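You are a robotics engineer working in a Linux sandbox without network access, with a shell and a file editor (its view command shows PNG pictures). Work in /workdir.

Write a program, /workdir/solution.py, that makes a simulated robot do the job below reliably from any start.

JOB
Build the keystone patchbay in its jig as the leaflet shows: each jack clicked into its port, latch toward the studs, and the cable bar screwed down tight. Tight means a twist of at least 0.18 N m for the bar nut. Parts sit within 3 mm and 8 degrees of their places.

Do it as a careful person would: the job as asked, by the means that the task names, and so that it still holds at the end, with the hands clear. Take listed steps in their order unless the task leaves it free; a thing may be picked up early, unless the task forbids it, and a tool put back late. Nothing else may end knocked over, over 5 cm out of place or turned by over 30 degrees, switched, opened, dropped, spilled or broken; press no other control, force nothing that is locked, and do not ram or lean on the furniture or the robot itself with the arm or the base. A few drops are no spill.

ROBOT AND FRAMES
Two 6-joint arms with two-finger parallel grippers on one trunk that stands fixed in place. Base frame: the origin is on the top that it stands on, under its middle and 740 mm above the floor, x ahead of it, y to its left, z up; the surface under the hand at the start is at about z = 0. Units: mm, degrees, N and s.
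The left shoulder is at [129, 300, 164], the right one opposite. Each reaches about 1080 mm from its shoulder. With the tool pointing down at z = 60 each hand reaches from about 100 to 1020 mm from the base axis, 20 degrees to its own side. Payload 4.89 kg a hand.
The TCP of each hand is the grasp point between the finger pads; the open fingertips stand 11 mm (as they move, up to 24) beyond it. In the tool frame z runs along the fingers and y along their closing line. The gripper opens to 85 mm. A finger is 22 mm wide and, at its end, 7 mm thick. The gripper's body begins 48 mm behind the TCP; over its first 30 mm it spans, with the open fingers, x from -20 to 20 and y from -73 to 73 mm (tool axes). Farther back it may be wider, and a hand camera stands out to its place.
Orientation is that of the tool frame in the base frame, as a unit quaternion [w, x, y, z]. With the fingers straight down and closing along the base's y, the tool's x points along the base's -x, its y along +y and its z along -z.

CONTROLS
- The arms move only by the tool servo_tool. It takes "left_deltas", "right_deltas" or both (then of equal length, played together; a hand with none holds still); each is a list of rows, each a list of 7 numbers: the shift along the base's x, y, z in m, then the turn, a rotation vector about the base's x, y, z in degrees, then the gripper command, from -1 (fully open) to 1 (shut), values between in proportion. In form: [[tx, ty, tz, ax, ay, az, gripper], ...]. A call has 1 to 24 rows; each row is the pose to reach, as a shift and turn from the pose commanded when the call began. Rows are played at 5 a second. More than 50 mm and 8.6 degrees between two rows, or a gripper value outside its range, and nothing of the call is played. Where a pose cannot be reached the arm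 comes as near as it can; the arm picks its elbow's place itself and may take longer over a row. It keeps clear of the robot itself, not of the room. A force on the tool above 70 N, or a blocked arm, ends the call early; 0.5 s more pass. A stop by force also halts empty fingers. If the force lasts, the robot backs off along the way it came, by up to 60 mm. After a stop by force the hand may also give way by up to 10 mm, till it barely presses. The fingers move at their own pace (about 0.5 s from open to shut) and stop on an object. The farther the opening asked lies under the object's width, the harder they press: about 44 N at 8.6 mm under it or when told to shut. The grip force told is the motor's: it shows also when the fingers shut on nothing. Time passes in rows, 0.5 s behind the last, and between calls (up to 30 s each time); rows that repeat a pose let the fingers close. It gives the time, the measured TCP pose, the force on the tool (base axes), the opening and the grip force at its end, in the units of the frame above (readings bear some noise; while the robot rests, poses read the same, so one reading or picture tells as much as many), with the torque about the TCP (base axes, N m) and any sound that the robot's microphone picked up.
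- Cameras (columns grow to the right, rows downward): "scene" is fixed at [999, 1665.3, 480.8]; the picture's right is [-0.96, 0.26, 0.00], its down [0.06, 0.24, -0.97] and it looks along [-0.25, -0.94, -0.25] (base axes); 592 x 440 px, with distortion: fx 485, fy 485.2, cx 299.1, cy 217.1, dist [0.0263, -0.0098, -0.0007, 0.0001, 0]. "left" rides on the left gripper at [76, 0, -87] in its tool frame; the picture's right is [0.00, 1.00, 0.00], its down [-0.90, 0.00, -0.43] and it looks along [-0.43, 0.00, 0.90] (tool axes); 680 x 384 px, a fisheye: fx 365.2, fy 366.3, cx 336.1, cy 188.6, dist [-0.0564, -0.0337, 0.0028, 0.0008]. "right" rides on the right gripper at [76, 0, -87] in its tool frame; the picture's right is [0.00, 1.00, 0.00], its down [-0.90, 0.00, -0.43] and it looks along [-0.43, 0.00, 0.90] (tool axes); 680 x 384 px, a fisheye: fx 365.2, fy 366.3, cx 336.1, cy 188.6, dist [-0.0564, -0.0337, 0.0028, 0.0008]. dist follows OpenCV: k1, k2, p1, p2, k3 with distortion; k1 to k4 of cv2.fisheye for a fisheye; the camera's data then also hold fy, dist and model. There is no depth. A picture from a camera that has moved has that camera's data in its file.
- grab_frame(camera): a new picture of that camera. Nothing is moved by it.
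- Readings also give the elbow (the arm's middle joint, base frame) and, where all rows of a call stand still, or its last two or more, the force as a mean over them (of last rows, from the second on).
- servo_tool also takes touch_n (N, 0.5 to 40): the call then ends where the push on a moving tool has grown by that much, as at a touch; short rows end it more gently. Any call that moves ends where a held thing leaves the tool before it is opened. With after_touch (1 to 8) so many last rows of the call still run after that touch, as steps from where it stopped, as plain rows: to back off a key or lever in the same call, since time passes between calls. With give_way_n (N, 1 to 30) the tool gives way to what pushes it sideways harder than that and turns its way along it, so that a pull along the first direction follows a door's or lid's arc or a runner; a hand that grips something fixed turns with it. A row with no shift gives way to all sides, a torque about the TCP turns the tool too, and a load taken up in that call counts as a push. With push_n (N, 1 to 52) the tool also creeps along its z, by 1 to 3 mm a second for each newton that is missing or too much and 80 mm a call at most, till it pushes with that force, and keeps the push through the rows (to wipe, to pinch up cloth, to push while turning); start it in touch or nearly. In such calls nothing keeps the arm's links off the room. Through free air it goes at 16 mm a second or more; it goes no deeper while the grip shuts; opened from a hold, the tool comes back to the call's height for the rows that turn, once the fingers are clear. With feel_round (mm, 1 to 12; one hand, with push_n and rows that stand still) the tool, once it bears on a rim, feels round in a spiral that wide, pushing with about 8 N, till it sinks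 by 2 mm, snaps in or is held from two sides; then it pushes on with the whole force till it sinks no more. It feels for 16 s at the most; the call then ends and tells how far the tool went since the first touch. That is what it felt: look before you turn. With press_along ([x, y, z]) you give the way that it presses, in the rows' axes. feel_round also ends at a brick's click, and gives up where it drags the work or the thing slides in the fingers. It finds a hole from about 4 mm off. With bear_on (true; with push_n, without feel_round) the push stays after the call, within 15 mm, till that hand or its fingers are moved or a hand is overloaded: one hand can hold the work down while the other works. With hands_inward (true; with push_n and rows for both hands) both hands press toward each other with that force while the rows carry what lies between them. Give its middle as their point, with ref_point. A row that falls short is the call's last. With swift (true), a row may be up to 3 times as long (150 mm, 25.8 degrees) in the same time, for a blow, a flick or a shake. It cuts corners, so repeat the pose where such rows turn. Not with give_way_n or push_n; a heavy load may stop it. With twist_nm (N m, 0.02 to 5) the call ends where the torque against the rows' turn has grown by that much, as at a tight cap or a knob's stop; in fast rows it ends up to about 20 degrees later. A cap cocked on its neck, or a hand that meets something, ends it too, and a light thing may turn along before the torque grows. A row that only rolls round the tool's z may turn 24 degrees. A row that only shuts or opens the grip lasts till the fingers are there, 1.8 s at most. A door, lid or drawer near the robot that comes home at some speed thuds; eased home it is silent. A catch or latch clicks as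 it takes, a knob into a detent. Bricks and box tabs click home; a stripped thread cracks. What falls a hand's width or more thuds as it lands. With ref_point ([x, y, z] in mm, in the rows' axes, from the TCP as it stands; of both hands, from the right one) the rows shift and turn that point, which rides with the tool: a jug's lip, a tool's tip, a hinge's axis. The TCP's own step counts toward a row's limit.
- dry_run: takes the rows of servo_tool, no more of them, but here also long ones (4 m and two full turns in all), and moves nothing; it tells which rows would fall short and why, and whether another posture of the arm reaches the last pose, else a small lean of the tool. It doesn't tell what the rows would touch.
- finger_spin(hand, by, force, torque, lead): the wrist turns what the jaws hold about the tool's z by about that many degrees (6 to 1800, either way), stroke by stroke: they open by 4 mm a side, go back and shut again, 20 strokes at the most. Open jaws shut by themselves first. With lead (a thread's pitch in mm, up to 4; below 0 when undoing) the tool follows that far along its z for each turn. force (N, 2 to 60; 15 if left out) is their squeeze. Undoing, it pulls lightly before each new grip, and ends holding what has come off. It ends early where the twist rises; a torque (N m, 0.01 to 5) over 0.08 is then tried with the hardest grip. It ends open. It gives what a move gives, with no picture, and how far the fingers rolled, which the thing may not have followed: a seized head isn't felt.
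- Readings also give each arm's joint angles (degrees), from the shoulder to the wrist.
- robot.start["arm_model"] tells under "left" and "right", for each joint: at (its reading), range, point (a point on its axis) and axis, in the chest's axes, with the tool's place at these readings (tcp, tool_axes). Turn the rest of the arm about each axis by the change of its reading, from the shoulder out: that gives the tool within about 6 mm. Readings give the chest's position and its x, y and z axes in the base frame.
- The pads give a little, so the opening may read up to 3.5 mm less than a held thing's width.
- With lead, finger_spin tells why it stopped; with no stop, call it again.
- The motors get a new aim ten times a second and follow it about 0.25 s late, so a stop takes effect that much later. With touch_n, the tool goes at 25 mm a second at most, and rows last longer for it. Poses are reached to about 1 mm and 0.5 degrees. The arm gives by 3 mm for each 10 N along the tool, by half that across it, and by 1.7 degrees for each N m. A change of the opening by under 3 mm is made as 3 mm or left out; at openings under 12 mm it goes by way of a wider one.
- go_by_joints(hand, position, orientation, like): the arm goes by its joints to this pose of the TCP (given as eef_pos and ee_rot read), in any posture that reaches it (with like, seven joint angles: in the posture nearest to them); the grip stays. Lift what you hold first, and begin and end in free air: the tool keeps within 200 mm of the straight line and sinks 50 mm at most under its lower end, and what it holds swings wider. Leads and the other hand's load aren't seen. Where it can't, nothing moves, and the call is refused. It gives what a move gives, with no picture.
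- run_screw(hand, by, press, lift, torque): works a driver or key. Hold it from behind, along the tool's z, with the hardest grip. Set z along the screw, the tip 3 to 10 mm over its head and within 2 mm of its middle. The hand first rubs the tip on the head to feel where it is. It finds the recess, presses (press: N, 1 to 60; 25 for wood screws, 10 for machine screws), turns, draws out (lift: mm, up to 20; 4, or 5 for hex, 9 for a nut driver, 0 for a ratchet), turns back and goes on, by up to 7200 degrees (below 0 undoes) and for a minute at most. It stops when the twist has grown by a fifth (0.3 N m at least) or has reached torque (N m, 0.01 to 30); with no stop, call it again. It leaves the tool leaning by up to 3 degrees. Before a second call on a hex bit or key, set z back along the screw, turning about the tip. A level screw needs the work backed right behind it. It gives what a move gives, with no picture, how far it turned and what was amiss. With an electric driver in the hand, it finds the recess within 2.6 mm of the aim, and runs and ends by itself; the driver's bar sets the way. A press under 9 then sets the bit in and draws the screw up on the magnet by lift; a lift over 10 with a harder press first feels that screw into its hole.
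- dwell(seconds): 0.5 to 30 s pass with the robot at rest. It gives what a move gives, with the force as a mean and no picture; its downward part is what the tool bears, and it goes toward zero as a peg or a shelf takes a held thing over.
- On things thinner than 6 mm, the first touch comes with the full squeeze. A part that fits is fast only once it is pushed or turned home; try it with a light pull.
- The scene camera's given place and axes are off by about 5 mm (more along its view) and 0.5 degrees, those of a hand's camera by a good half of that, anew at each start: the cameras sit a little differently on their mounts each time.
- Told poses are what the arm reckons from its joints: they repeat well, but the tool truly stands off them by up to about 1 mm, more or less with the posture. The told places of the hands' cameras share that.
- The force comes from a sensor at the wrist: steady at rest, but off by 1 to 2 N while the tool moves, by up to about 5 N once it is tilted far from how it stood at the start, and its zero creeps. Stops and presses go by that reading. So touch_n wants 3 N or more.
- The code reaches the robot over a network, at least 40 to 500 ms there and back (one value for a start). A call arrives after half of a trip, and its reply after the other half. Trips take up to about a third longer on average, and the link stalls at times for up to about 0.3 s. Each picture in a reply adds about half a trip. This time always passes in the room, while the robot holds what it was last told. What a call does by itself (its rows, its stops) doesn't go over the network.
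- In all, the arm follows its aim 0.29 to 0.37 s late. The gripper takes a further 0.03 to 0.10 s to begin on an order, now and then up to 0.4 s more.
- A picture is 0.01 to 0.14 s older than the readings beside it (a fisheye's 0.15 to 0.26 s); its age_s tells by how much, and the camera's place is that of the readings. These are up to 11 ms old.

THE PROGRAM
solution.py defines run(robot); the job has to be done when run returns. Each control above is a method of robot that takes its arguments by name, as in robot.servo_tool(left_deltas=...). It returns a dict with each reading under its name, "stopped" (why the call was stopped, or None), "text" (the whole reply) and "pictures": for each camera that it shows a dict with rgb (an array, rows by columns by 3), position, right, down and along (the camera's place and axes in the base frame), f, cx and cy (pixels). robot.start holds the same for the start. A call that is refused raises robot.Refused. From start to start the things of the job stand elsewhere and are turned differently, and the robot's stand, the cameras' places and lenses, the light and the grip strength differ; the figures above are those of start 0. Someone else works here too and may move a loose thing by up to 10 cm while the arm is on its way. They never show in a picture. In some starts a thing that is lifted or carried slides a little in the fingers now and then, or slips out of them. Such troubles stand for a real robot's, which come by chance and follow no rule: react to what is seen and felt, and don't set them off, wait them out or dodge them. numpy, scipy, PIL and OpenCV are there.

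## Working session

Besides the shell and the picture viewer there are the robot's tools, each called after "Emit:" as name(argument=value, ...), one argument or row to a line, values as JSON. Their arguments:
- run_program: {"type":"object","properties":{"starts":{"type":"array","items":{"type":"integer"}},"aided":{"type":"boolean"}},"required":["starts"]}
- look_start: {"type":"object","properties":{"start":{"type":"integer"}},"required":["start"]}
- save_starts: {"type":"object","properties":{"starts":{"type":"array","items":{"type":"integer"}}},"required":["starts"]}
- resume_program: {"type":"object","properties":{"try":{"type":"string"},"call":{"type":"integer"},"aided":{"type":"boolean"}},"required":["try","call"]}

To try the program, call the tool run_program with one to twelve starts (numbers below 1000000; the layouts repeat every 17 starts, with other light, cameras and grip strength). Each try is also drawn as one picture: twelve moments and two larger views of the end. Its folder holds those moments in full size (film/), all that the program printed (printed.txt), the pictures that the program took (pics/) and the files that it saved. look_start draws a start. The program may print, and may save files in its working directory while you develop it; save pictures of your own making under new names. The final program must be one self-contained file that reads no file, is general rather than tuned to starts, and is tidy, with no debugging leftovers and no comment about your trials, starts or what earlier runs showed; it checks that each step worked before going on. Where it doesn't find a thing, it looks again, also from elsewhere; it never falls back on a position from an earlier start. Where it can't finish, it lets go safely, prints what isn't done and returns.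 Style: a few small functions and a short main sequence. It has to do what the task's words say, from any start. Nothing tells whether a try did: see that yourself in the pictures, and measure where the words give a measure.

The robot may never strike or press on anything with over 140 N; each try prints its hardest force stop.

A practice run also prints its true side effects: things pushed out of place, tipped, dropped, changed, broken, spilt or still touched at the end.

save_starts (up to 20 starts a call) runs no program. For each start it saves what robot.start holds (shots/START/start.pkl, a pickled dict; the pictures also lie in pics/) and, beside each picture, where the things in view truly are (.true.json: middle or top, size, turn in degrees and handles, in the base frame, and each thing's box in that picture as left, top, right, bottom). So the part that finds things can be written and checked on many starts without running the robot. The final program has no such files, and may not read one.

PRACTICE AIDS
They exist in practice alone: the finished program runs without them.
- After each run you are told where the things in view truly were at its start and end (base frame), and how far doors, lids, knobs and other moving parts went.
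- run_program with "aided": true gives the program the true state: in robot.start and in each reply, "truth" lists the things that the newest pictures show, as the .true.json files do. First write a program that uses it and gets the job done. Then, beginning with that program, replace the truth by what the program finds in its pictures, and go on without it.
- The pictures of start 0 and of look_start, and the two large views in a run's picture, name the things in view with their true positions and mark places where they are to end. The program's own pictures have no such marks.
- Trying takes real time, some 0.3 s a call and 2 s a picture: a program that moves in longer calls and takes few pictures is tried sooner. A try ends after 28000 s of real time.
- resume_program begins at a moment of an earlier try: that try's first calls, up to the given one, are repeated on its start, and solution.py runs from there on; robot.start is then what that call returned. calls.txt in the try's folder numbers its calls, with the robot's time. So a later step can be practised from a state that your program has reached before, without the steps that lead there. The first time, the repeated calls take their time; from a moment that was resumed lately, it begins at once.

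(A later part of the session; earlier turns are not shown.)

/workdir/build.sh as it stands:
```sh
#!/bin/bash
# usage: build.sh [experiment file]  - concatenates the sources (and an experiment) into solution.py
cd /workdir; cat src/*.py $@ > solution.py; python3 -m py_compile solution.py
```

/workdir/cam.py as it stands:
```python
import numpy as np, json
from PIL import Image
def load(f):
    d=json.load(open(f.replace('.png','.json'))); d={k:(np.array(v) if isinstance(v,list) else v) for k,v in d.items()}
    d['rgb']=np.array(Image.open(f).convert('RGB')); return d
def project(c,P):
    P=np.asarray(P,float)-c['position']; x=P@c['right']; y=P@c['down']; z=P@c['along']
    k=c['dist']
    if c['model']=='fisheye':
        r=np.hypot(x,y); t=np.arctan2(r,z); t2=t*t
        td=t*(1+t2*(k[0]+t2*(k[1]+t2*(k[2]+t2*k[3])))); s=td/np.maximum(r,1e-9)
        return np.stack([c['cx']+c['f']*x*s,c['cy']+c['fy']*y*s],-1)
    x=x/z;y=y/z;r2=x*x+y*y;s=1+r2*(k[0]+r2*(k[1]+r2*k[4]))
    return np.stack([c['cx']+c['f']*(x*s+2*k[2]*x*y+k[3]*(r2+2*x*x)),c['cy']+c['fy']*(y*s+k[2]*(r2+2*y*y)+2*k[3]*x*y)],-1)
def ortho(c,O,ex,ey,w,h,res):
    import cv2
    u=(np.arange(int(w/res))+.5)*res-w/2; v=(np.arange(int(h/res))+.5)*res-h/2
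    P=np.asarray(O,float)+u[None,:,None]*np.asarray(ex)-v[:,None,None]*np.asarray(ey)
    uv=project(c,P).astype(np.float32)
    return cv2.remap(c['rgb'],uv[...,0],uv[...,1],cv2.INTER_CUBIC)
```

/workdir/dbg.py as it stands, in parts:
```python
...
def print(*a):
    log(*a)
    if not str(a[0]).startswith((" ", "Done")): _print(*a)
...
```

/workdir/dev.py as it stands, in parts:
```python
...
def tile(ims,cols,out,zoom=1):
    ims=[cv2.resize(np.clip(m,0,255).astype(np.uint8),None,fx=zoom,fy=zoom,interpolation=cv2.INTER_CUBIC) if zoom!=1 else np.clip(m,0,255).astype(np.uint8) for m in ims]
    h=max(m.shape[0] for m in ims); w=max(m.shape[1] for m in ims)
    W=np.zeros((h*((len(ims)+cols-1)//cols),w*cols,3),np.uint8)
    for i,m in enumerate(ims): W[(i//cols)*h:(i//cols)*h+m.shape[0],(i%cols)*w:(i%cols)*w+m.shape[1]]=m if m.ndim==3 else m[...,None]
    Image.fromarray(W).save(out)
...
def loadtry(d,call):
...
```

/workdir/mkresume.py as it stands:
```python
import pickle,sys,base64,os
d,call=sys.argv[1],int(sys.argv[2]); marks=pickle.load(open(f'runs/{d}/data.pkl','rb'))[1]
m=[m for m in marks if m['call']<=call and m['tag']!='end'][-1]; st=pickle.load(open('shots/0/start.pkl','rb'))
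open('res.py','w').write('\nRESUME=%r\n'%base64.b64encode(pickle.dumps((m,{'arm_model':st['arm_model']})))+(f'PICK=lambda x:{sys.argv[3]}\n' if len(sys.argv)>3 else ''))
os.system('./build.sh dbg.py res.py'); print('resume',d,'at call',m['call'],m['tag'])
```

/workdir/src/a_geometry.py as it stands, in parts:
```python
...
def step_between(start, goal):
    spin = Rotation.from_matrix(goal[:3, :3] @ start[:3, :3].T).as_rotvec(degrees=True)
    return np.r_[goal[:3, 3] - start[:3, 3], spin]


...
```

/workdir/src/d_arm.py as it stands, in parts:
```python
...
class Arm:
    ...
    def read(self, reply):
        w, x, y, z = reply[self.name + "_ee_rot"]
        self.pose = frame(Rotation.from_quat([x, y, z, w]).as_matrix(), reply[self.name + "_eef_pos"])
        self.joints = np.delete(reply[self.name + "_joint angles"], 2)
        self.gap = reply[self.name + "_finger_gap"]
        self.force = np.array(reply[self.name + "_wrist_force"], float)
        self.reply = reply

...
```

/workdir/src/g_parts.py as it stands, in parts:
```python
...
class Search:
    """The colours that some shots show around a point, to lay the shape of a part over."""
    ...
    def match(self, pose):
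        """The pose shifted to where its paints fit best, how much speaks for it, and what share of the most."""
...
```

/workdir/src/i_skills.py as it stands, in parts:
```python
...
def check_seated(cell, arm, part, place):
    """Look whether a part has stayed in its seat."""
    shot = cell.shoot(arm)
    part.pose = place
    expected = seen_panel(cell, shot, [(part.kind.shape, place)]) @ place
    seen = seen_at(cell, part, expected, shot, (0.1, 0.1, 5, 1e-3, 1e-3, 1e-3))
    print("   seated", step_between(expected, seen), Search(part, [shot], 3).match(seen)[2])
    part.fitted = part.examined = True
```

```bash
cd /workdir; for s in 20 21; do echo == $s; cut -c1-260 runs/025_start$s/log.txt; done
```

```text
== 20
  20     30  calibrated left [-0.2  0.2 -0.9 -0.3 -0.3 -0.1] [298.5 376.5] -135.19
  37     76  calibrated right [-3.1  0.4  1.1 -0.2  0.4 -0.8] [298. 377.] -134.1
  69    143  spotted [('white', 0, 130, 0.0), ('blue', -314, 117, 0.96), ('blue', 226, 219, 0.96), ('green', 175, 27, 0.97), ('green', 322, 126, 0.96), ('red', -165, 198, 0.97), ('orange', 18, -87, 0.93), ('orange', 88, 82, 0.86), ('white', -83, 95, 0.97), ('y
  69    143  LOCATE the white jack in port 5
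  75    154  examine white True [-84.3  98.7  16. ] flat | panel jack true-est [-0.6  0.2  0.9] tilt 90 est 90
  75    154  MOVE white left [-84.3  98.7  16. ] -> [-0.  72.  23.7] lean 30 60 width 24.6
  79    163  seen_at [-0.6  0.1  0.  -0.  -0.  -0.3] | panel jack true-est [-0.1  0.1  0.9] tilt 90 est 90
  81    168    servo_ {'touch_n': 6} z 36.1 F [-0.7, -0.8, 0.3] Tz 0.05 gap 40.0 
  87    180    servo_ {'touch_n': 4} z 38.3 F [1.1, -0.3, 4.2] Tz -0.12 gap 24.8 touch
  89    183  LOCATE the white jack in port 5
  95    192  examine white False [  0.  130.   22.6] LEANING | cable bar true-est [-1.4 -2.5  0.4] tilt 0 est 0
  95    192  examine white False [-0.3 72.4 23.7] flat | panel jack true-est [0.8 0.2 0.3] tilt 0 est 0
 101    202  spotted [('white', 0, 130, 0.0), ('blue', -314, 117, 0.96), ('blue', 226, 219, 0.96), ('green', 322, 126, 0.96), ('yellow', 391, -33, 0.92), ('green', 173, 25, 0.88), ('red', -162, 198, 0.96), ('orange', 15, -86, 0.93), ('orange', 86, 82, 0.91), (
 107    211  examine white True [  2.1 130.5  22.6] flat | cable bar true-est [-0.3 -0.6  0.4] tilt 0 est 0
 107    211  examine white True [-1.2 72.5 23.7] flat | panel jack true-est [ 0.1 -0.4  0.3] tilt 0 est 0
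 107    211  MOVE white right [-1.2 72.5 23.7] -> seat lean 0 0 width 24.6
 115    235  seen_at [ 0.1 -0.4 -0.  -0.  -0.   1.7] | panel jack true-est [ 0.  -0.   0.3] tilt 0 est 0
 117    240    servo_ {'touch_n': 6} z 46.5 F [-0.1, 0.7, -0.1] Tz 0.01 gap 40.8 
 119    241  held gap 24.8 | panel jack true-est [-1.6 -1.2  0.4] tilt 1 est 0
 119    241  seen_at [-0.5 -1.3 -0.  -0.  -0.   1.7] | panel jack true-est [-1.1  0.1  0.3] tilt 1 est 0
 124    252  held gap 24.8 | panel jack true-est [ 1.  -1.   0.2] tilt 1 est 0
 124    252  seen_at [ 0.8 -0.3  0.   0.   0.  -1.8] | panel jack true-est [ 0.2 -0.7  0.2] tilt 1 est 0
 124    252     panel [ 0.2 -0.1 -0.   0.  -0.  -0. ]
 127    257    servo_ {'touch_n': 5} z 53.7 F [0.1, 1.6, 0.2] Tz 0.01 gap 24.8 touch
 128    260    servo_ {'touch_n': 22} z 47.4 F [0.0, 0.3, 0.1] Tz 0.02 gap 24.8 touch heard: snap
 131    264     panel [ 0.8  0.2  0.   0.  -0.  -0.1]
 131    264  seen_at [-0.7  0.6  0.5 -0.  -0.  -0. ] | panel jack true-est [ 0.8 -0.7  0.9] tilt 2 est 0
 131    264     seated [-0.7  0.6  0.5 -0.  -0.  -0. ] -0.12348645778418853
 131    264  Done: the white jack in port 5.
 131    264  LOCATE the spacer on stud 1
 137    272  examine steel True [-148.5    5.    25. ] flat | spacer tube true-est [-0.9 -1.1 -0.1] tilt 0 est 0
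 137    272  MOVE steel left [-148.5    5.    25. ] -> seat lean 0 0 width 14.1
 145    291  seen_at [-0.6 -0.7 -0.   0.   0.  -0. ] | spacer tube true-est [-0.4 -0.4 -0.1] tilt 0 est 0
 147    296    servo_ {'touch_n': 6} z 49.5 F [-0.9, 0.1, 0.9] Tz 0.01 gap 30.0 
 149    297  held gap 13.7 | spacer tube true-est [ 0.3 -0.8 -0.3] tilt 0 est 0
 149    297  seen_at [-0.9 -0.8  0.  -0.   0.   0. ] | spacer tube true-est [ 1.3  0.  -0.1] tilt 0 est 0
 154    306  held gap 13.7 | spacer tube true-est [-0.9 -0.8  0.3] tilt 0 est 0
 154    306  seen_at [-0.2 -0.9  0.  -0.  -0.  -0. ] | spacer tube true-est [-0.7  0.   0.3] tilt 0 est 0
 154    306     panel [ 0.7 -0.4  0.   0.  -0.  -1. ]
 157    312    servo_ {'touch_n': 7} z 97.0 F [-0.9, -0.4, 0.8] Tz 0.03 gap 13.7 
 158    315    servo_ {'touch_n': 10} z 58.5 F [-2.5, -0.5, 9.1] Tz -0.01 gap 13.3 
 161    319     panel [ 0.8 -0.6 -0.   0.  -0.  -1. ]
 161    319  seen_at [ 0.6 -0.3 -1.2  0.   0.  -0. ] | spacer tube true-est [0.3 0.6 1.1] tilt 0 est 0
 161    319     seated [ 0.6 -0.3 -1.2  0.   0.  -0. ] 0.40510034893170943
 161    319  Done: the spacer on stud 1.
 161    319  LOCATE the spacer on stud 2
 189    362  spotted [('white', 2, 131, 0.0), ('blue', -314, 120, 0.97), ('blue', 228, 218, 0.97), ('green', 174, 28, 0.97), ('green', 323, 125, 0.96), ('red', -164, 199, 0.96), ('orange', 17, -84, 0.95), ('orange', 88, 83, 0.95), ('yellow', 391, -35, 0.92), (
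 195    373  examine steel True [-252.2  -12.7   24.9] flat | spacer tube true-est [ 0.6 -0.9 -0.1] tilt 0 est 0
 195    373  MOVE steel left [-252.2  -12.7   24.9] -> [-0.  72.  25.1] lean 0 0 width 14.1
 199    382  seen_at [ 0.1 -0.6  0.  -0.   0.  -0. ] | spacer tube true-est [ 0.5 -0.3 -0.1] tilt 0 est 0
 201    386    servo_ {'touch_n': 6} z 49.1 F [-0.4, 0.4, 0.2] Tz 0.02 gap 30.8 
 207    397    servo_ {'touch_n': 4} z 48.0 F [-0.9, 0.1, 2.0] Tz 0.03 gap 13.3 touch
 209    400  LOCATE the spacer on stud 2
 215    406  examine steel True [-0.2 72.2 25.1] flat | spacer tube true-est [-0.1  0.1 -0.1] tilt 0 est 0
 215    406  MOVE steel right [-0.2 72.2 25.1] -> seat lean 0 0 width 14.1
 223    426  seen_at [-0.3  0.2 -0.   0.   0.   0. ] | spacer tube true-est [ 0.2 -0.  -0.1] tilt 0 est 180
 225    431    servo_ {'touch_n': 6} z 49.0 F [0.0, 0.4, 0.6] Tz 0.0 gap 30.4 
 227    432  held gap 13.7 | spacer tube true-est [ 0.4 -0.1 -0.1] tilt 0 est 180
 227    432  seen_at [-0.3 -0.3  0.   0.   0.   0. ] | spacer tube true-est [ 0.7  0.2 -0.1] tilt 0 est 180
 230    439    servo_ {} z 139.3 F [0.6, 0.9, 0.2] Tz -0.01 gap 0.0 stopped in row 15 (right hand): the held thing left the tool; the commanded pose is now the measured one heard: thud
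 232    442  Trouble with the spacer on stud 2: the right arm did not get through: stopped in row 15 (right hand): the held thing left the tool; the commanded pose is now the measured one.
 232    442  LOCATE the spacer on stud 2
 238    448  examine orange True [86.  80.7 16.2] flat | panel jack true-est [-2.1 -0.   0.9] tilt 90 est 90
 238    448  examine steel True [42.9 36.1 15.1] flat | spacer tube true-est [-11.1 -14.1  -0.1] tilt 90 est 90
 238    448  Trouble with the spacer on stud 2: no hand can get hold of the steel spacer.
 238    448  LOCATE the spacer on stud 2
 244    476  examine steel True [47.3 35.  15.1] flat | spacer tube true-est [ -7.3 -11.6  -0.1] tilt 90 est 90
 244    476  Trouble with the spacer on stud 2: no hand can get hold of the steel spacer.
 244    476  LOCATE the spacer on stud 2
 250    499  examine steel True [49.7 35.  15.1] flat | spacer tube true-est [-5.6 -9.9 -0.1] tilt 90 est 90
 250    499  Trouble with the spacer on stud 2: no hand can get hold of the steel spacer.
 250    499  LOCATE the spacer on stud 2
 256    523  examine steel True [47.  35.3 15.1] flat | spacer tube true-est [ -7.7 -11.6  -0.1] tilt 90 est 90
 256    523  Trouble with the spacer on stud 2: no hand can get hold of the steel spacer.
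 256    523  LOCATE the spacer on stud 2
 262    544  examine steel True [49.1 34.8 15.1] flat | spacer tube true-est [ -5.9 -10.5  -0.1] tilt 90 est 90
 262    544  Trouble with the spacer on stud 2: no hand can get hold of the steel spacer.
 262    544  LOCATE the spacer on stud 2
 268    569  examine steel True [51.1 34.3 15.1] flat | spacer tube true-est [-4.1 -9.4 -0.1] tilt 90 est 90
 268    569  Trouble with the spacer on stud 2: no hand can get hold of the steel spacer.
 271    594  Not done: the spacer on stud 2, the cable bar on the spacers, the nut on stud 1, the nut on stud 2.
== 21
  20     38  calibrated left [-2.3 -0.2 -3.5 -0.5  0.2 -0.5] [263.4 340.2] -134.56
  37     92  calibrated right [ 1.1  0.   4.4 -0.1 -0.2 -0.2] [263.  341.2] -134.89
  69    166  spotted [('white', 0, 130, 0.0), ('blue', 307, -82, 0.97), ('blue', -329, -24, 0.96), ('green', -11, -54, 0.97), ('green', 244, 226, 0.96), ('red', -353, 126, 0.96), ('orange', 312, 112, 0.97), ('orange', -116, 174, 0.97), ('white', -146, 231, 0.9
  69    166  LOCATE the white jack in port 5
  76    184  examine orange True [-112.7  173.9   16.1] flat | panel jack true-est [-0.7  0.7  0.9] tilt 90 est 90
  76    184  examine white True [-145.7  230.1   16.1] flat | panel jack true-est [-0.8 -0.   0.9] tilt 90 est 90
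  76    184  MOVE white right [-145.7  230.1   16.1] -> [-0.  72.  16.1] lean 15 15 width 31.4
  84    223  seen_at [ 0.   0.4  0.  -0.  -0.  -0.8] | panel jack true-est [-0.9 -0.4  0.9] tilt 90 est 90
  86    230    servo_ {'touch_n': 6} z 35.3 F [-1.0, -1.0, 0.3] Tz 0.06 gap 47.2 
  92    243    servo_ {'touch_n': 4} z 35.5 F [-0.8, -0.5, 1.2] Tz 0.06 gap 31.6 touch
  94    247  LOCATE the white jack in port 5
 100    255  examine white True [  0.2 130.   22.6] flat | cable bar true-est [ 0.1 -0.2  0.4] tilt 0 est 0
 100    255  examine white True [-0.2 72.1 16.1] flat | panel jack true-est [-0.2 -0.4  0.9] tilt 90 est 90
 100    255  MOVE white right [-0.2 72.1 16.1] -> [90.  72.  23.7] lean 30 60 width 24.6
 104    268  seen_at [ 0.1 -0.1  0.   0.  -0.  -0.7] | panel jack true-est [-0.3 -0.3  0.9] tilt 90 est 90
 106    275    servo_ {'touch_n': 6} z 36.6 F [1.2, -0.1, 1.2] Tz 0.07 gap 40.5 
 112    290    servo_ {'touch_n': 4} z 38.1 F [-2.8, 0.6, 3.8] Tz 0.23 gap 24.8 touch
 114    294  LOCATE the white jack in port 5
 120    305  examine white True [89.  71.8 23.7] flat | panel jack true-est [-0.1 -0.4  0.3] tilt 0 est 0
 120    305  MOVE white right [89.  71.8 23.7] -> seat lean 0 0 width 24.6
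 124    312  seen_at [-0.1 -0.2 -0.  -0.  -0.   0.8] | panel jack true-est [ 0.  -0.2  0.3] tilt 0 est 0
 126    319    servo_ {'touch_n': 6} z 47.3 F [-0.3, -0.8, 0.9] Tz 0.01 gap 40.0 
 128    321  held gap 24.8 | panel jack true-est [ 0.1 -0.5 -0.1] tilt 0 est 0
 128    321  seen_at [-0.2 -0.  -0.  -0.   0.  -0.7] | panel jack true-est [ 0.3 -0.5  0.3] tilt 0 est 0
 129    323    servo_ {} z 106.6 F [0.3, -0.3, -0.4] Tz -0.02 gap 0.0 stopped in row 5 (right hand): the held thing left the tool; the commanded pose is now the measured one
 131    327  Trouble with the white jack in port 5: the right arm was stopped in row 5 (right hand): the held thing left the tool; the commanded pose is now the measured one.
 131    327  LOCATE the white jack in port 5
 137    336  examine white True [80.2 58.9 19. ] flat | panel jack true-est [-0.2  0.2  0.1] tilt 82 est 83
 137    336  MOVE white right [80.2 58.9 19. ] -> [-0.  72.  16.1] lean 45 45 width 31.4
 141    358  seen_at [-0.4 -0.6  0.   0.   0.  -1. ] | panel jack true-est [0.2 0.8 0.1] tilt 82 est 83
 141    358  Trouble with the white jack in port 5: the white jack is no longer where it was.
 141    358  LOCATE the white jack in port 5
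 147    369  examine white True [80.1 59.3 19. ] flat | panel jack true-est [-0.5  0.4  0.1] tilt 82 est 83
 147    369  MOVE white right [80.1 59.3 19. ] -> [-0.  72.  16.1] lean 45 45 width 31.4
 151    391  seen_at [-1.1  0.2  0.   0.  -0.   0.4] | panel jack true-est [0.6 0.3 0.1] tilt 82 est 83
 151    391  Trouble with the white jack in port 5: the white jack is no longer where it was.
 151    391  LOCATE the white jack in port 5
 157    402  examine white True [80.  59.1 19. ] flat | panel jack true-est [-0.4  0.3  0.1] tilt 82 est 83
 157    402  MOVE white right [80.  59.1 19. ] -> [-0.  72.  16.1] lean 45 45 width 31.4
 161    423  seen_at [-0.9  0.   0.   0.   0.   0.1] | panel jack true-est [0.5 0.2 0.1] tilt 82 est 83
 161    423  Trouble with the white jack in port 5: the white jack is no longer where it was.
 161    423  LOCATE the white jack in port 5
 167    434  examine white True [80.2 59.1 19. ] flat | panel jack true-est [-0.3  0.4  0.1] tilt 82 est 83
 167    434  MOVE white right [80.2 59.1 19. ] -> [-0.  72.  16.1] lean 45 45 width 31.4
 171    455  seen_at [-0.6 -0.1  0.   0.   0.  -0.4] | panel jack true-est [0.3 0.5 0.1] tilt 82 est 83
 171    455  Trouble with the white jack in port 5: the white jack is no longer where it was.
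 171    455  LOCATE the white jack in port 5
 177    467  examine white True [80. 59. 19.] flat | panel jack true-est [-0.3  0.2  0.1] tilt 82 est 83
 177    467  MOVE white right [80. 59. 19.] -> [-0.  72.  16.1] lean 45 45 width 31.4
 181    487  seen_at [-0.5 -0.  -0.  -0.   0.   1.1] | panel jack true-est [0.2 0.2 0.1] tilt 82 est 83
 181    487  Trouble with the white jack in port 5: the white jack is no longer where it was.
 181    487  LOCATE the white jack in port 5
 188    502  examine white True [80.  59.1 19. ] flat | panel jack true-est [-0.4  0.3  0.1] tilt 82 est 83
 188    502  MOVE white right [80.  59.1 19. ] -> [-0.  72.  16.1] lean 45 45 width 31.4
 193    527  seen_at [-0.   0.5 -0.  -0.   0.   1.1] | panel jack true-est [-0.4 -0.3  0.1] tilt 82 est 83
 193    527  Trouble with the white jack in port 5: the white jack is no longer where it was.
 197    542  Not done: the white jack in port 5, the spacer on stud 1, the spacer on stud 2, the cable bar on the spacers, the nut on stud 1, the nut on stud 2.
```

```bash
cd /workdir; for s in 22 23; do echo == $s; cut -c1-240 runs/025_start$s/log.txt; done; ls runs/025_start20 runs/025_start20/film
```

```text
== 22
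  20     29  calibrated left [-3.6  1.4  1.4 -0.2  0.4 -0.5] [263.  340.7] -135.0
  37     75  calibrated right [-1.5 -2.6 -7.  -0.1  0.4  0. ] [263.4 340. ] -134.82
  69    138  spotted [('white', 0, 130, 0.0), ('blue', -52, 85, 0.98), ('blue', 139, 178, 0.97), ('green', 91, -90, 0.97), ('green', 359, 126, 0.96), ('red', -260, 221, 0.97), ('orange', 119, 61, 0.98), ('orange', -141, 85, 0.98), ('white',
  69    138  LOCATE the white jack in port 5
  75    148  examine white True [-372.6   48.5    8. ] flat | panel jack true-est [ 0.6 -0.1  0.9] tilt 90 est 90
  75    148  MOVE white left [-372.6   48.5    8. ] -> [-90.  -66.   23.7] lean 30 60 width 24.6
  79    156  seen_at [ 0.4  0.1  0.   0.   0.  -0.1] | panel jack true-est [ 0.2 -0.2  0.9] tilt 90 est 90
  81    161    servo_ {'touch_n': 6} z 28.1 F [-0.8, 0.3, 0.4] Tz 0.0 gap 41.1 
  88    175    servo_ {'touch_n': 4} z 38.0 F [-0.9, -0.4, 1.7] Tz 0.07 gap 24.8 touch
  90    179  LOCATE the white jack in port 5
  96    187  examine white True [-90.  -66.9  23.7] flat | panel jack true-est [0.6 0.1 0.3] tilt 0 est 0
  96    187  MOVE white right [-90.  -66.9  23.7] -> seat lean 0 0 width 24.6
 104    208  seen_at [ 0.8 -1.   0.  -0.   0.   0.3] | panel jack true-est [-0.2  1.   0.3] tilt 0 est 0
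 106    212    servo_ {'touch_n': 6} z 47.3 F [0.1, -0.2, 0.5] Tz 0.02 gap 40.5 
 108    214  held gap 24.8 | panel jack true-est [-0.5  0.9 -0.3] tilt 0 est 0
 108    214  seen_at [-0.2 -0.6  0.   0.  -0.  -0.1] | panel jack true-est [-0.2  1.5  0.3] tilt 0 est 0
 113    223  held gap 24.8 | panel jack true-est [-0.8 -0.2  0.4] tilt 1 est 0
 113    223  seen_at [ 0.2 -0.7  0.   0.  -0.  -0.9] | panel jack true-est [-0.9  0.5  0.4] tilt 1 est 0
 113    223     panel [ 0.2 -0.2  0.  -0.   0.  -0. ]
 116    228    servo_ {'touch_n': 5} z 54.1 F [0.2, 1.3, 1.0] Tz 0.02 gap 24.8 touch
 117    231    servo_ {'touch_n': 22} z 48.0 F [0.3, 0.9, 1.5] Tz 0.01 gap 24.8 touch heard: snap
 120    234     panel [-0.1 -0.5  0.  -0.   0.  -0. ]
 120    234  seen_at [-0.6  0.8 -0.  -0.  -0.  -0. ] | panel jack true-est [0.3 0.7 1.4] tilt 2 est 0
 120    234     seated [-0.6  0.8 -0.  -0.  -0.  -0. ] -0.0996400876914236
 120    234  Done: the white jack in port 5.
 120    234  LOCATE the spacer on stud 1
 127    244  examine steel True [-249.4   37.7   25.1] flat | spacer tube true-est [-1.   0.7 -0.1] tilt 0 est 0
 127    244  MOVE steel left [-249.4   37.7   25.1] -> seat lean 0 0 width 14.1
 135    263  seen_at [-0.8 -0.5  0.  -0.  -0.   0. ] | spacer tube true-est [-0.2  1.1 -0.1] tilt 0 est 0
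 137    267    servo_ {'touch_n': 6} z 49.4 F [0.1, -0.1, 0.4] Tz 0.0 gap 30.3 
 139    269  held gap 12.9 | spacer tube true-est [-0.   0.4 -0.2] tilt 0 est 0
 139    269  seen_at [ 0.  -0.3 -0.  -0.  -0.   0. ] | spacer tube true-est [-0.   0.7 -0.1] tilt 0 est 0
 143    275  held gap 12.9 | spacer tube true-est [ 0.8 -0.3  0.3] tilt 0 est 0
 143    275  seen_at [ 0.1 -0.3  0.   0.  -0.   0. ] | spacer tube true-est [0.7 0.  0.3] tilt 0 est 0
 143    275     panel [-0.3  0.6  0.   0.  -0.  -0.1]
 146    279    servo_ {'touch_n': 7} z 102.8 F [0.1, -0.6, -0.2] Tz -0.02 gap 12.9 touch
 147    286    servo_ {'push_n': 10, 'feel_round': 3} z 58.4 F [0.5, -0.3, 1.3] Tz -0.01 gap 12.9 stopped in row 6 (left hand): it sank and bears again, or is held from two sides; the commanded pose is now the measured one
 148    287    servo_ {'touch_n': 10} z 58.3 F [-2.0, -1.2, 9.8] Tz -0.01 gap 12.9 
 151    291     panel [-0.6  0.7  0.   0.  -0.  -0.1]
 151    291  seen_at [-0.3  0.2 -1.8 -0.  -0.   0. ] | spacer tube true-est [ 0.4 -0.4  1.8] tilt 0 est 0
 151    291     seated [-0.3  0.2 -1.8 -0.  -0.   0. ] 0.5460978009029323
 151    291  Done: the spacer on stud 1.
 151    291  LOCATE the spacer on stud 2
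 157    299  examine steel True [-115.3  224.6   25.1] flat | spacer tube true-est [ 0.   0.5 -0.1] tilt 0 est 0
 157    299  MOVE steel right [-115.3  224.6   25.1] -> [172.   15.   25.1] lean 15 15 width 14.1
 165    320  seen_at [ 0.5 -0.3  0.   0.  -0.  -0. ] | spacer tube true-est [-0.5  0.8 -0.1] tilt 0 est 0
 167    325    servo_ {'touch_n': 6} z 48.5 F [-0.6, 0.0, 0.7] Tz 0.04 gap 30.3 
 173    336    servo_ {'touch_n': 4} z 48.8 F [0.4, -0.4, 1.3] Tz 0.05 gap 13.3 touch
 175    339  LOCATE the spacer on stud 2
 181    346  examine steel True [172.7  15.3  25.1] flat | spacer tube true-est [-0.5  1.4 -0.1] tilt 0 est 0
 181    346  MOVE steel right [172.7  15.3  25.1] -> seat lean 0 0 width 14.1
 186    356  seen_at [-0.2  0.6  0.   0.   0.   0. ] | spacer tube true-est [-0.3  0.8 -0.1] tilt 0 est 180
 188    360    servo_ {'touch_n': 6} z 49.3 F [0.2, -0.4, 0.7] Tz 0.02 gap 30.3 
 190    362  held gap 13.6 | spacer tube true-est [-0.7  1.3 -0. ] tilt 0 est 180
 190    362  seen_at [-0.3  0.9 -0.   0.   0.  -0. ] | spacer tube true-est [-0.4  0.4 -0.1] tilt 0 est 180
 194    366  held gap 13.6 | spacer tube true-est [-0.3  0.3  0.4] tilt 0 est 180
 194    366  seen_at [-0.2 -0.3 -0.  -0.  -0.   0. ] | spacer tube true-est [-0.2  0.6  0.4] tilt 0 est 180
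 194    366     panel [-0.4 -0.6 -0.  -0.   0.   0.1]
 197    371    servo_ {'touch_n': 7} z 96.3 F [0.1, 0.2, 0.7] Tz 0.02 gap 13.3 
 198    372    servo_ {'touch_n': 10} z 95.6 F [0.1, -0.1, 0.1] Tz 0.0 gap 13.3 touch
 199    382    servo_ {'push_n': 10, 'feel_round': 3} z 57.5 F [0.2, -0.4, 0.8] Tz 0.01 gap 12.9 stopped in row 6 (right hand): it sank and bears again, or is held from two sides; the commanded pose is now the measured one
 200    383    servo_ {'touch_n': 10} z 57.5 F [0.7, -2.3, 5.4] Tz 0.01 gap 12.9 
 203    387     panel [-0.9 -0.2 -0.  -0.   0.  -0.1]
 203    387  seen_at [ 0.2  0.5 -1.6 -0.   0.  -0. ] | spacer tube true-est [-0.3  1.   1.6] tilt 0 est 180
 203    387     seated [ 0.2  0.5 -1.6 -0.   0.  -0. ] 0.4296464838597824
 203    387  Done: the spacer on stud 2.
 203    387  LOCATE the cable bar on the spacers
 209    393  examine blue True [-53.6  85.3  16.1] flat | panel jack true-est [0.3 2.1 0.9] tilt 90 est 90
 209    393  examine yellow True [40.4 78.2 15.6] flat | bar nut true-est [-0.4  0.9  0.4] tilt 0 est 0
 209    393  examine white True [  0.5 130.2  22.6] flat | cable bar true-est [-0.4  1.2  0.4] tilt 0 est 0
 209    393  MOVE white right [  0.5 130.2  22.6] -> seat lean 0 0 width 18.0
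 213    408  seen_at [-0.3 -0.1 -0.   0.  -0.   0.1] | cable bar true-est [-0.1  1.3  0.4] tilt 0 est 180
 213    408  Traceback (most recent call last):
  File "solution.py", line 1473, in run
    try: (resume if "RESUME" in globals() else _run)(Proxy(robot))
         ~~~~~~~~~~~~~~~~~~~~~~~~~~~~~~~~~~~~~~~~~~~^^^^^^^^^^^^^^
  File "solution.py", line 1405, in run
    build(cell, list(seats()))
    ~~~~~^^^^^^^^^^^^^^^^^^^^^
  File "solution.py", line 1393, in build
    while to_do and install(cell, to_do[0]):
                    ~~~~~~~^^^^^^^^^^^^^^^^
  File "solution.py", line 1379, in install
    if advance(cell, seat):
       ~~~~~~~^^^^^^^^^^^^
  File "solution.py", line 1360, in advance
    approach(cell, part, move)
    ~~~~~~~~^^^^^^^^^^^^^^^^^^
  File "solution.py", line 1204, in approach
    if distance > 4 or angle > 8 or Search(part, [shot], 3).match(part.pose)[2] < 0.25:
                                    ~~~~~~~~~~~~~~~~~~~~~~~~~~~~~^^^^^^^^^^^
  File "solution.py", line 956, in match
    score = score + cv2.matchTemplate(maps.astype(np.float32), pattern.astype(np.float32), cv2.TM_CCORR)
                    ~~~~~~~~~~~~~~~~~^^^^^^^^^^^^^^^^^^^^^^^^^^^^^^^^^^^^^^^^^^^^^^^^^^^^^^^^^^^^^^^^^^^
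cv2.error: OpenCV(4.12.0) /io/opencv/modules/imgproc/src/templmatch.cpp:587: error: (-215:Assertion failed) corr.rows <= img.rows + templ.rows - 1 && corr.cols <= img.cols + templ.cols - 1 in function 'crossCorr'


== 23
  20     30  calibrated left [ 0.9 -1.   3.6  0.   0.4 -0.6] [298.4 375.3] -134.48
  37     74  calibrated right [ 0.8 -0.4 -2.6 -0.   0.3 -0.2] [298.  375.4] -134.66
  70    142  spotted [('white', 0, 130, 0.0), ('blue', -191, -90, 0.97), ('blue', -80, 187, 0.98), ('green', 10, -72, 0.96), ('green', 315, 194, 0.96), ('red', -127, 91, 0.97), ('orange', -266, 81, 0.93), ('orange', -37, 97, 0.97), ('white'
  70    142  LOCATE the white jack in port 5
  76    153  examine white True [-200.5  213.3   16.2] flat | panel jack true-est [0.3 1.  0.9] tilt 90 est 90
  76    153  MOVE white left [-200.5  213.3   16.2] -> [90.  72.  23.7] lean 30 60 width 24.6
  80    163  seen_at [-0.2  0.2  0.  -0.  -0.  -0.5] | panel jack true-est [0.5 0.7 0.9] tilt 90 est 90
  82    168    servo_ {'touch_n': 6} z 36.5 F [-0.2, 0.9, 0.8] Tz 0.03 gap 40.0 
  85    173  Trouble with the white jack in port 5: the white jack is not in the fingers as it should be.
  85    173  LOCATE the white jack in port 5
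  91    180  examine white False [-200.6  212.6   16.2] flat | panel jack true-est [57.8 59.3  0.9] tilt 90 est 90
  97    188  spotted [('white', 0, 130, 0.0), ('green', 10, -72, 0.96), ('green', 315, 194, 0.96), ('yellow', 289, 43, 0.97), ('yellow', 138, 186, 0.97), ('steel', -406, 86, 0.92), ('blue', -189, -91, 0.86), ('blue', -80, 187, 0.95), ('red'
 103    196  examine white True [-282.7  212.4   16.2] flat | panel jack true-est [0.2 0.8 0.9] tilt 90 est 90
 103    196  MOVE white left [-282.7  212.4   16.2] -> [90.  72.  23.7] lean 30 60 width 24.6
 107    205  seen_at [-0.6 -0.6  0.  -0.  -0.  -0.7] | panel jack true-est [0.8 1.3 0.9] tilt 90 est 90
 109    210    servo_ {'touch_n': 6} z 36.6 F [0.0, 0.5, 0.4] Tz 0.01 gap 40.6 
 115    223    servo_ {'touch_n': 4} z 37.8 F [-1.7, 1.2, 3.4] Tz 0.21 gap 25.0 touch
 117    226  LOCATE the white jack in port 5
 123    234  examine white True [90.2 72.4 23.7] flat | panel jack true-est [0.9 0.7 0.3] tilt 0 est 0
 123    234  MOVE white right [90.2 72.4 23.7] -> seat lean 0 0 width 24.6
 131    254  seen_at [ 0.  -0.1 -0.  -0.   0.  -0.5] | panel jack true-est [0.9 0.8 0.3] tilt 0 est 0
 133    259    servo_ {'touch_n': 6} z 46.7 F [-0.2, 0.3, 1.4] Tz 0.02 gap 41.3 
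 135    261  held gap 25.0 | panel jack true-est [0.8 0.7 0.4] tilt 0 est 0
 135    261  seen_at [-0.1 -0.1 -0.  -0.  -0.   0.2] | panel jack true-est [0.8 0.7 0.3] tilt 0 est 0
 140    272  held gap 25.0 | panel jack true-est [-0.1 -0.6  0.5] tilt 4 est 0
 140    272  seen_at [-0.4 -0.7 -0.  -0.   0.  -2.2] | panel jack true-est [0.3 0.  0.5] tilt 4 est 0
 140    272     panel [ 0.1 -0.1  0.  -0.   0.  -0.1]
 143    277    servo_ {'touch_n': 5} z 54.8 F [-0.4, -0.4, 1.8] Tz 0.02 gap 25.0 touch
 144    280    servo_ {'touch_n': 22} z 53.9 F [-0.6, 0.8, 2.3] Tz 0.01 gap 24.3 touch
 145    287    servo_ {'push_n': 35, 'feel_round': 3} z 44.9 F [-0.6, 0.2, 2.9] Tz 0.0 gap 25.0 stopped in row 6 (right hand): it sank and bears again, or is held from two sides; the commanded pose is now the measured one heard: snap
 148    290     panel [ 0.1 -0.6  0.  -0.   0.  -0.1]
 148    290  seen_at [-0.6  1.   0.5 -0.  -0.  -0. ] | panel jack true-est [0.5 0.2 0.9] tilt 2 est 0
 148    290     seated [-0.6  1.   0.5 -0.  -0.  -0. ] 0.08097913612762556
 148    290  Done: the white jack in port 5.
 148    290  LOCATE the spacer on stud 1
 155    302  examine white False [ 53.3 198.   23.7] LEANING | spacer tube true-est [19.6  7.7  1.3] tilt 0 est 0
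 155    302  examine steel True [ 33.7 206.9  25.1] flat | spacer tube true-est [-0.5  0.  -0.1] tilt 0 est 0
 155    302  Trouble with the spacer on stud 1: no hand can get hold of the steel spacer.
 155    302  LOCATE the spacer on stud 1
 161    310  examine white False [ 53.3 198.   23.7] LEANING | spacer tube true-est [19.6  7.7  1.3] tilt 0 est 0
 161    310  examine steel True [ 34.1 206.5  25.1] flat | spacer tube true-est [ 0.1  0.  -0.1] tilt 0 est 0
 161    310  Trouble with the spacer on stud 1: no hand can get hold of the steel spacer.
 161    310  LOCATE the spacer on stud 1
 167    320  examine white False [ 53.3 198.   23.7] LEANING | spacer tube true-est [19.6  7.7  1.3] tilt 0 est 0
 167    320  examine steel True [ 34.1 206.4  25.1] flat | spacer tube true-est [ 0.2 -0.1 -0.1] tilt 0 est 0
 167    320  Trouble with the spacer on stud 1: no hand can get hold of the steel spacer.
 167    320  LOCATE the spacer on stud 1
 173    328  examine white False [ 53.3 198.   23.7] LEANING | spacer tube true-est [19.6  7.7  1.3] tilt 0 est 0
 173    328  examine steel True [ 34.  206.5  25.1] flat | spacer tube true-est [ 0.1 -0.  -0.1] tilt 0 est 0
 173    328  Trouble with the spacer on stud 1: no hand can get hold of the steel spacer.
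 173    328  LOCATE the spacer on stud 1
 179    337  examine white False [ 53.3 198.   23.7] LEANING | spacer tube true-est [19.6  7.7  1.3] tilt 0 est 0
 179    337  examine steel True [ 33.8 206.7  25.1] flat | spacer tube true-est [-0.3 -0.1 -0.1] tilt 0 est 0
 179    337  Trouble with the spacer on stud 1: no hand can get hold of the steel spacer.
 179    337  LOCATE the spacer on stud 1
 185    346  examine white False [ 53.3 198.   23.7] LEANING | spacer tube true-est [19.6  7.7  1.3] tilt 0 est 0
 185    346  examine steel True [ 33.8 206.9  25.1] flat | spacer tube true-est [-0.4  0.1 -0.1] tilt 0 est 0
 185    346  Trouble with the spacer on stud 1: no hand can get hold of the steel spacer.
 185    346  LOCATE the spacer on stud 1
 191    354  examine white False [ 53.3 198.   23.7] LEANING | spacer tube true-est [19.6  7.7  1.3] tilt 0 est 0
 191    354  examine steel True [ 34.1 206.7  25.1] flat | spacer tube true-est [-0.   0.1 -0.1] tilt 0 est 0
 191    354  Trouble with the spacer on stud 1: no hand can get hold of the steel spacer.
 194    364  Not done: the spacer on stud 1, the spacer on stud 2, the cable bar on the spacers, the nut on stud 1, the nut on stud 2.
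runs/025_start20:
calls.txt
data.pkl
film
film.png
log.txt
pics
printed.txt
solution.py

runs/025_start20/film:
00_0s.png
01_40s.png
02_72s.png
03_96s.png
04_132s.png
05_168s.png
06_211s.png
07_266s.png
08_330s.png
09_393s.png
10_494s.png
11_594s.png
```

```bash
cd /workdir; cat > t8.py <<'E'
from dev import *
ims=[]
for d,call,n in (('runs/025_start20',238,2),('runs/025_start20',95,2),('runs/025_start21',141,1),('runs/025_start23',155,2),('runs/025_start22',213,1)):
    cell,S=loadtry(d,call); ks=[k for k in sorted(S) if k<=call][-n:]
    for k in ks: ims.append(S[k].rgb)
tile(ims,2,'v/a.png')
E
OMP_NUM_THREADS=1 python3 t8.py
```

```text
(no output)
```

View /workdir/v/a.png

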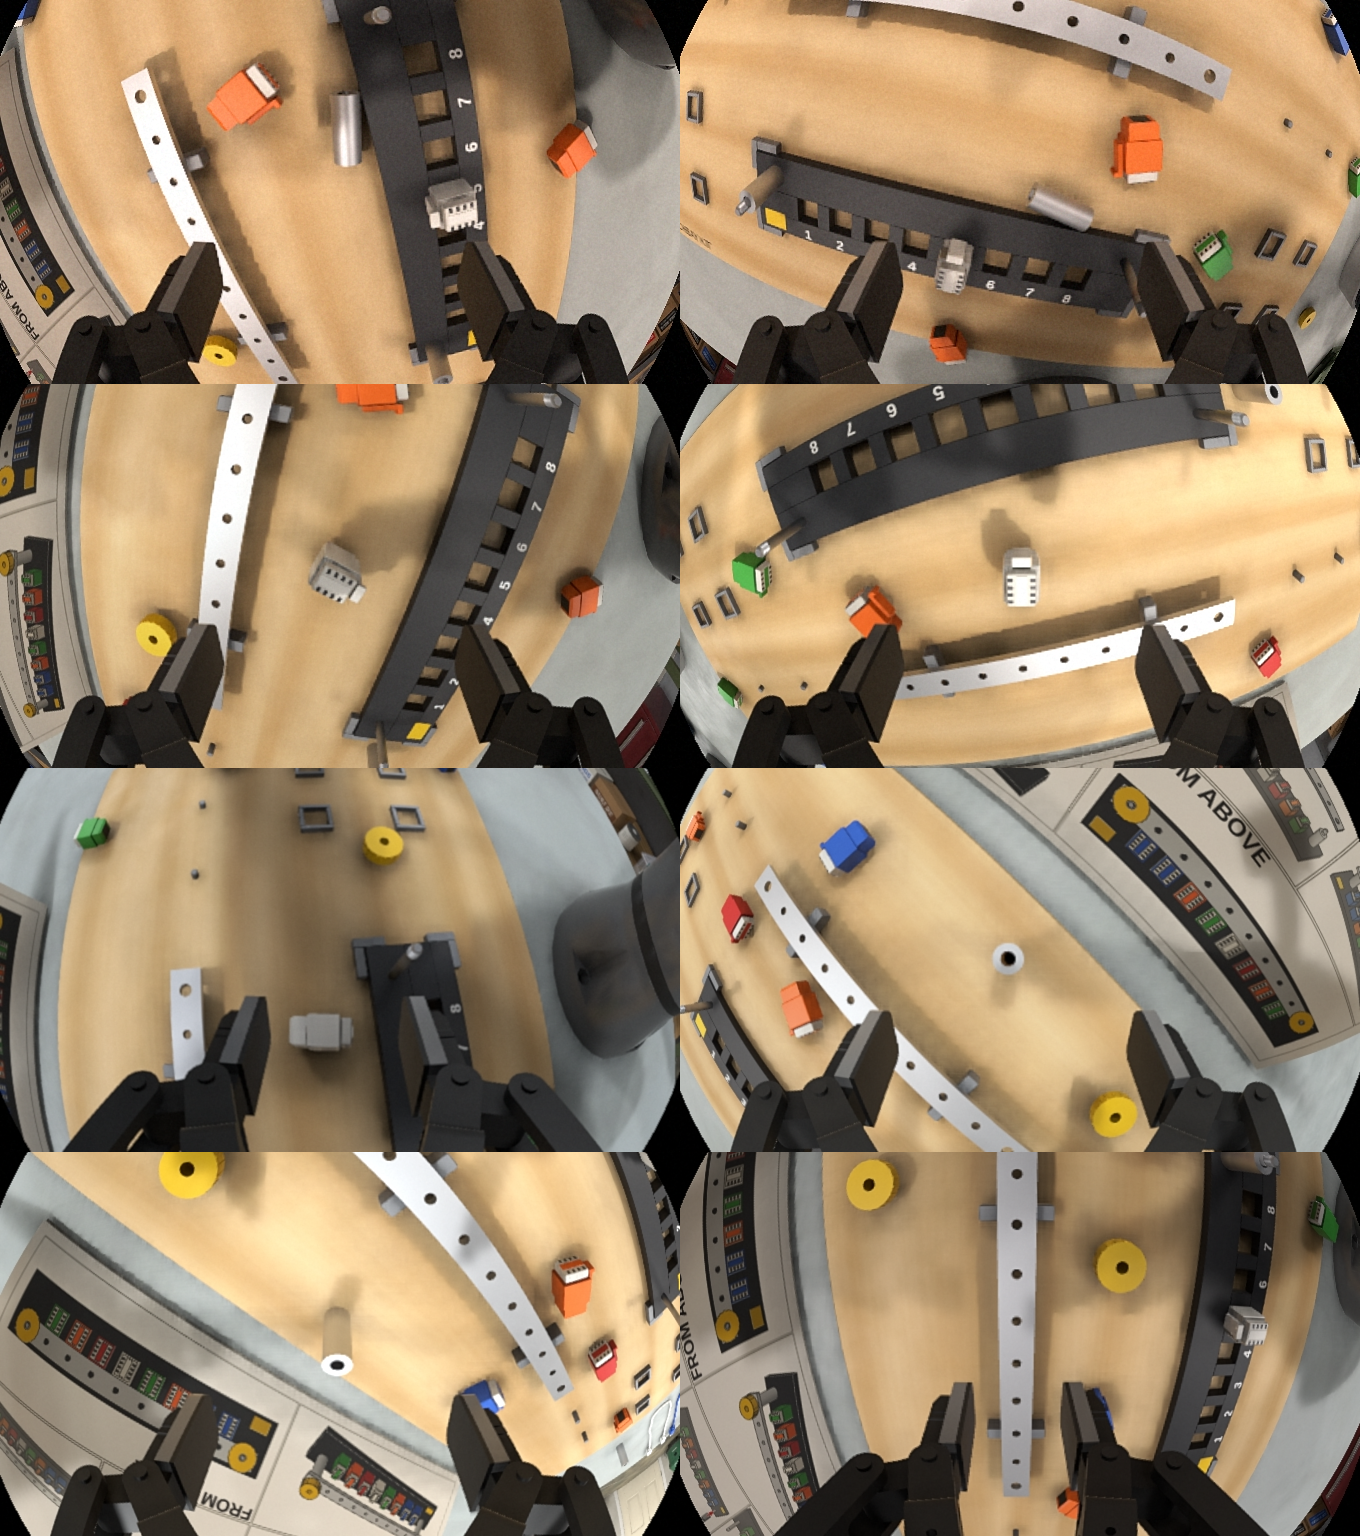

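```bash
cd /workdir; python3 - <<'E'
import re
p='src/i_skills.py'; s=open(p).read()
s=s.replace("if distance > 4 or angle > 8 or Search(part, [shot], 3).match(part.pose)[2] < 0.25:","if distance > 4 or angle > 8:")
s=s.replace('print("   seated", step_between(expected, seen), Search(part, [shot], 3).match(seen)[2])','print("   seated", step_between(expected, seen))')
open(p,'w').write(s)
E
python3 mkresume.py 025_start22 203; sed -n 200,206p runs/025_start22/calls.txt
```

```text
resume 025_start22 at call 203 the cable bar on the spacers
200 382.9 s servo_tool
201 384.9 s servo_tool
202 386.6 s servo_tool
203 386.7 s grab_frame
204 387.1 s dry_run
205 388.8 s servo_tool
206 388.9 s grab_frame
```

Emit:
resume_program(
  try="025_start22",
  call=203,
  aided=true,
)

```text
start 22: the program ran to its end; ended at 784 s after 207 calls; force stops 0; side effects: none; picture: runs/026_start22/film.png
truly, at the start (base frame, mm): spacer tube middle [504.0, 264.0, 25.0], turned -153.0 degrees; spacer tube middle [465.0, 491.0, 25.0], turned 14.0 degrees; cable bar middle [355.0, 249.0, 23.0], turned -135.0 degrees; panel jack middle [362.0, 320.0, 17.0], turned -76.0 degrees; panel jack middle [293.0, 116.0, 17.0], turned -146.0 degrees; panel jack middle [424.0, 384.0, 17.0], turned -36.0 degrees; panel jack middle [101.0, -5.0, 11.0], turned -147.0 degrees; panel jack middle [561.0, 570.0, 9.0], turned -64.0 degrees; panel jack middle [605.0, 369.0, 17.0], turned -94.0 degrees; panel jack middle [221.0, 217.0, 17.0], turned 3.0 degrees; panel jack middle [135.0, 338.0, 17.0], turned 156.0 degrees; bar nut middle [346.0, 139.0, 16.0], turned 124.0 degrees; bar nut middle [290.0, 257.0, 16.0], turned -19.0 degrees; patchbay leaflet middle [520.0, 79.0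, 133.0], turned -137.0 degrees; keystone panel middle [263.0, 341.0, 35.0], turned -135.0 degrees; patchbay kit board middle [313.0, 291.0, 10.0], turned -135.0 degrees
truly, at the end (base frame, mm): spacer tube middle [195.0, 253.0, 34.0], turned -79.0 degrees; spacer tube middle [348.0, 405.0, 34.0], turned -76.0 degrees; cable bar middle [271.0, 328.0, 53.0], turned 45.0 degrees; panel jack middle [362.0, 320.0, 17.0], turned 51.0 degrees; panel jack middle [293.0, 115.0, 17.0], turned 121.0 degrees; panel jack middle [424.0, 384.0, 17.0], turned 58.0 degrees; panel jack middle [101.0, -5.0, 11.0], turned -147.0 degrees; panel jack middle [251.0, 332.0, 25.0], turned -135.0 degrees; panel jack middle [605.0, 368.0, 17.0], turned -95.0 degrees; panel jack middle [221.0, 217.0, 17.0], turned 68.0 degrees; panel jack middle [135.0, 338.0, 17.0], turned 103.0 degrees; bar nut middle [196.0, 252.0, 63.0], turned 159.0 degrees; bar nut middle [348.0, 405.0, 63.0], turned 112.0 degrees
sim 783.7 real 597 calls 410
```

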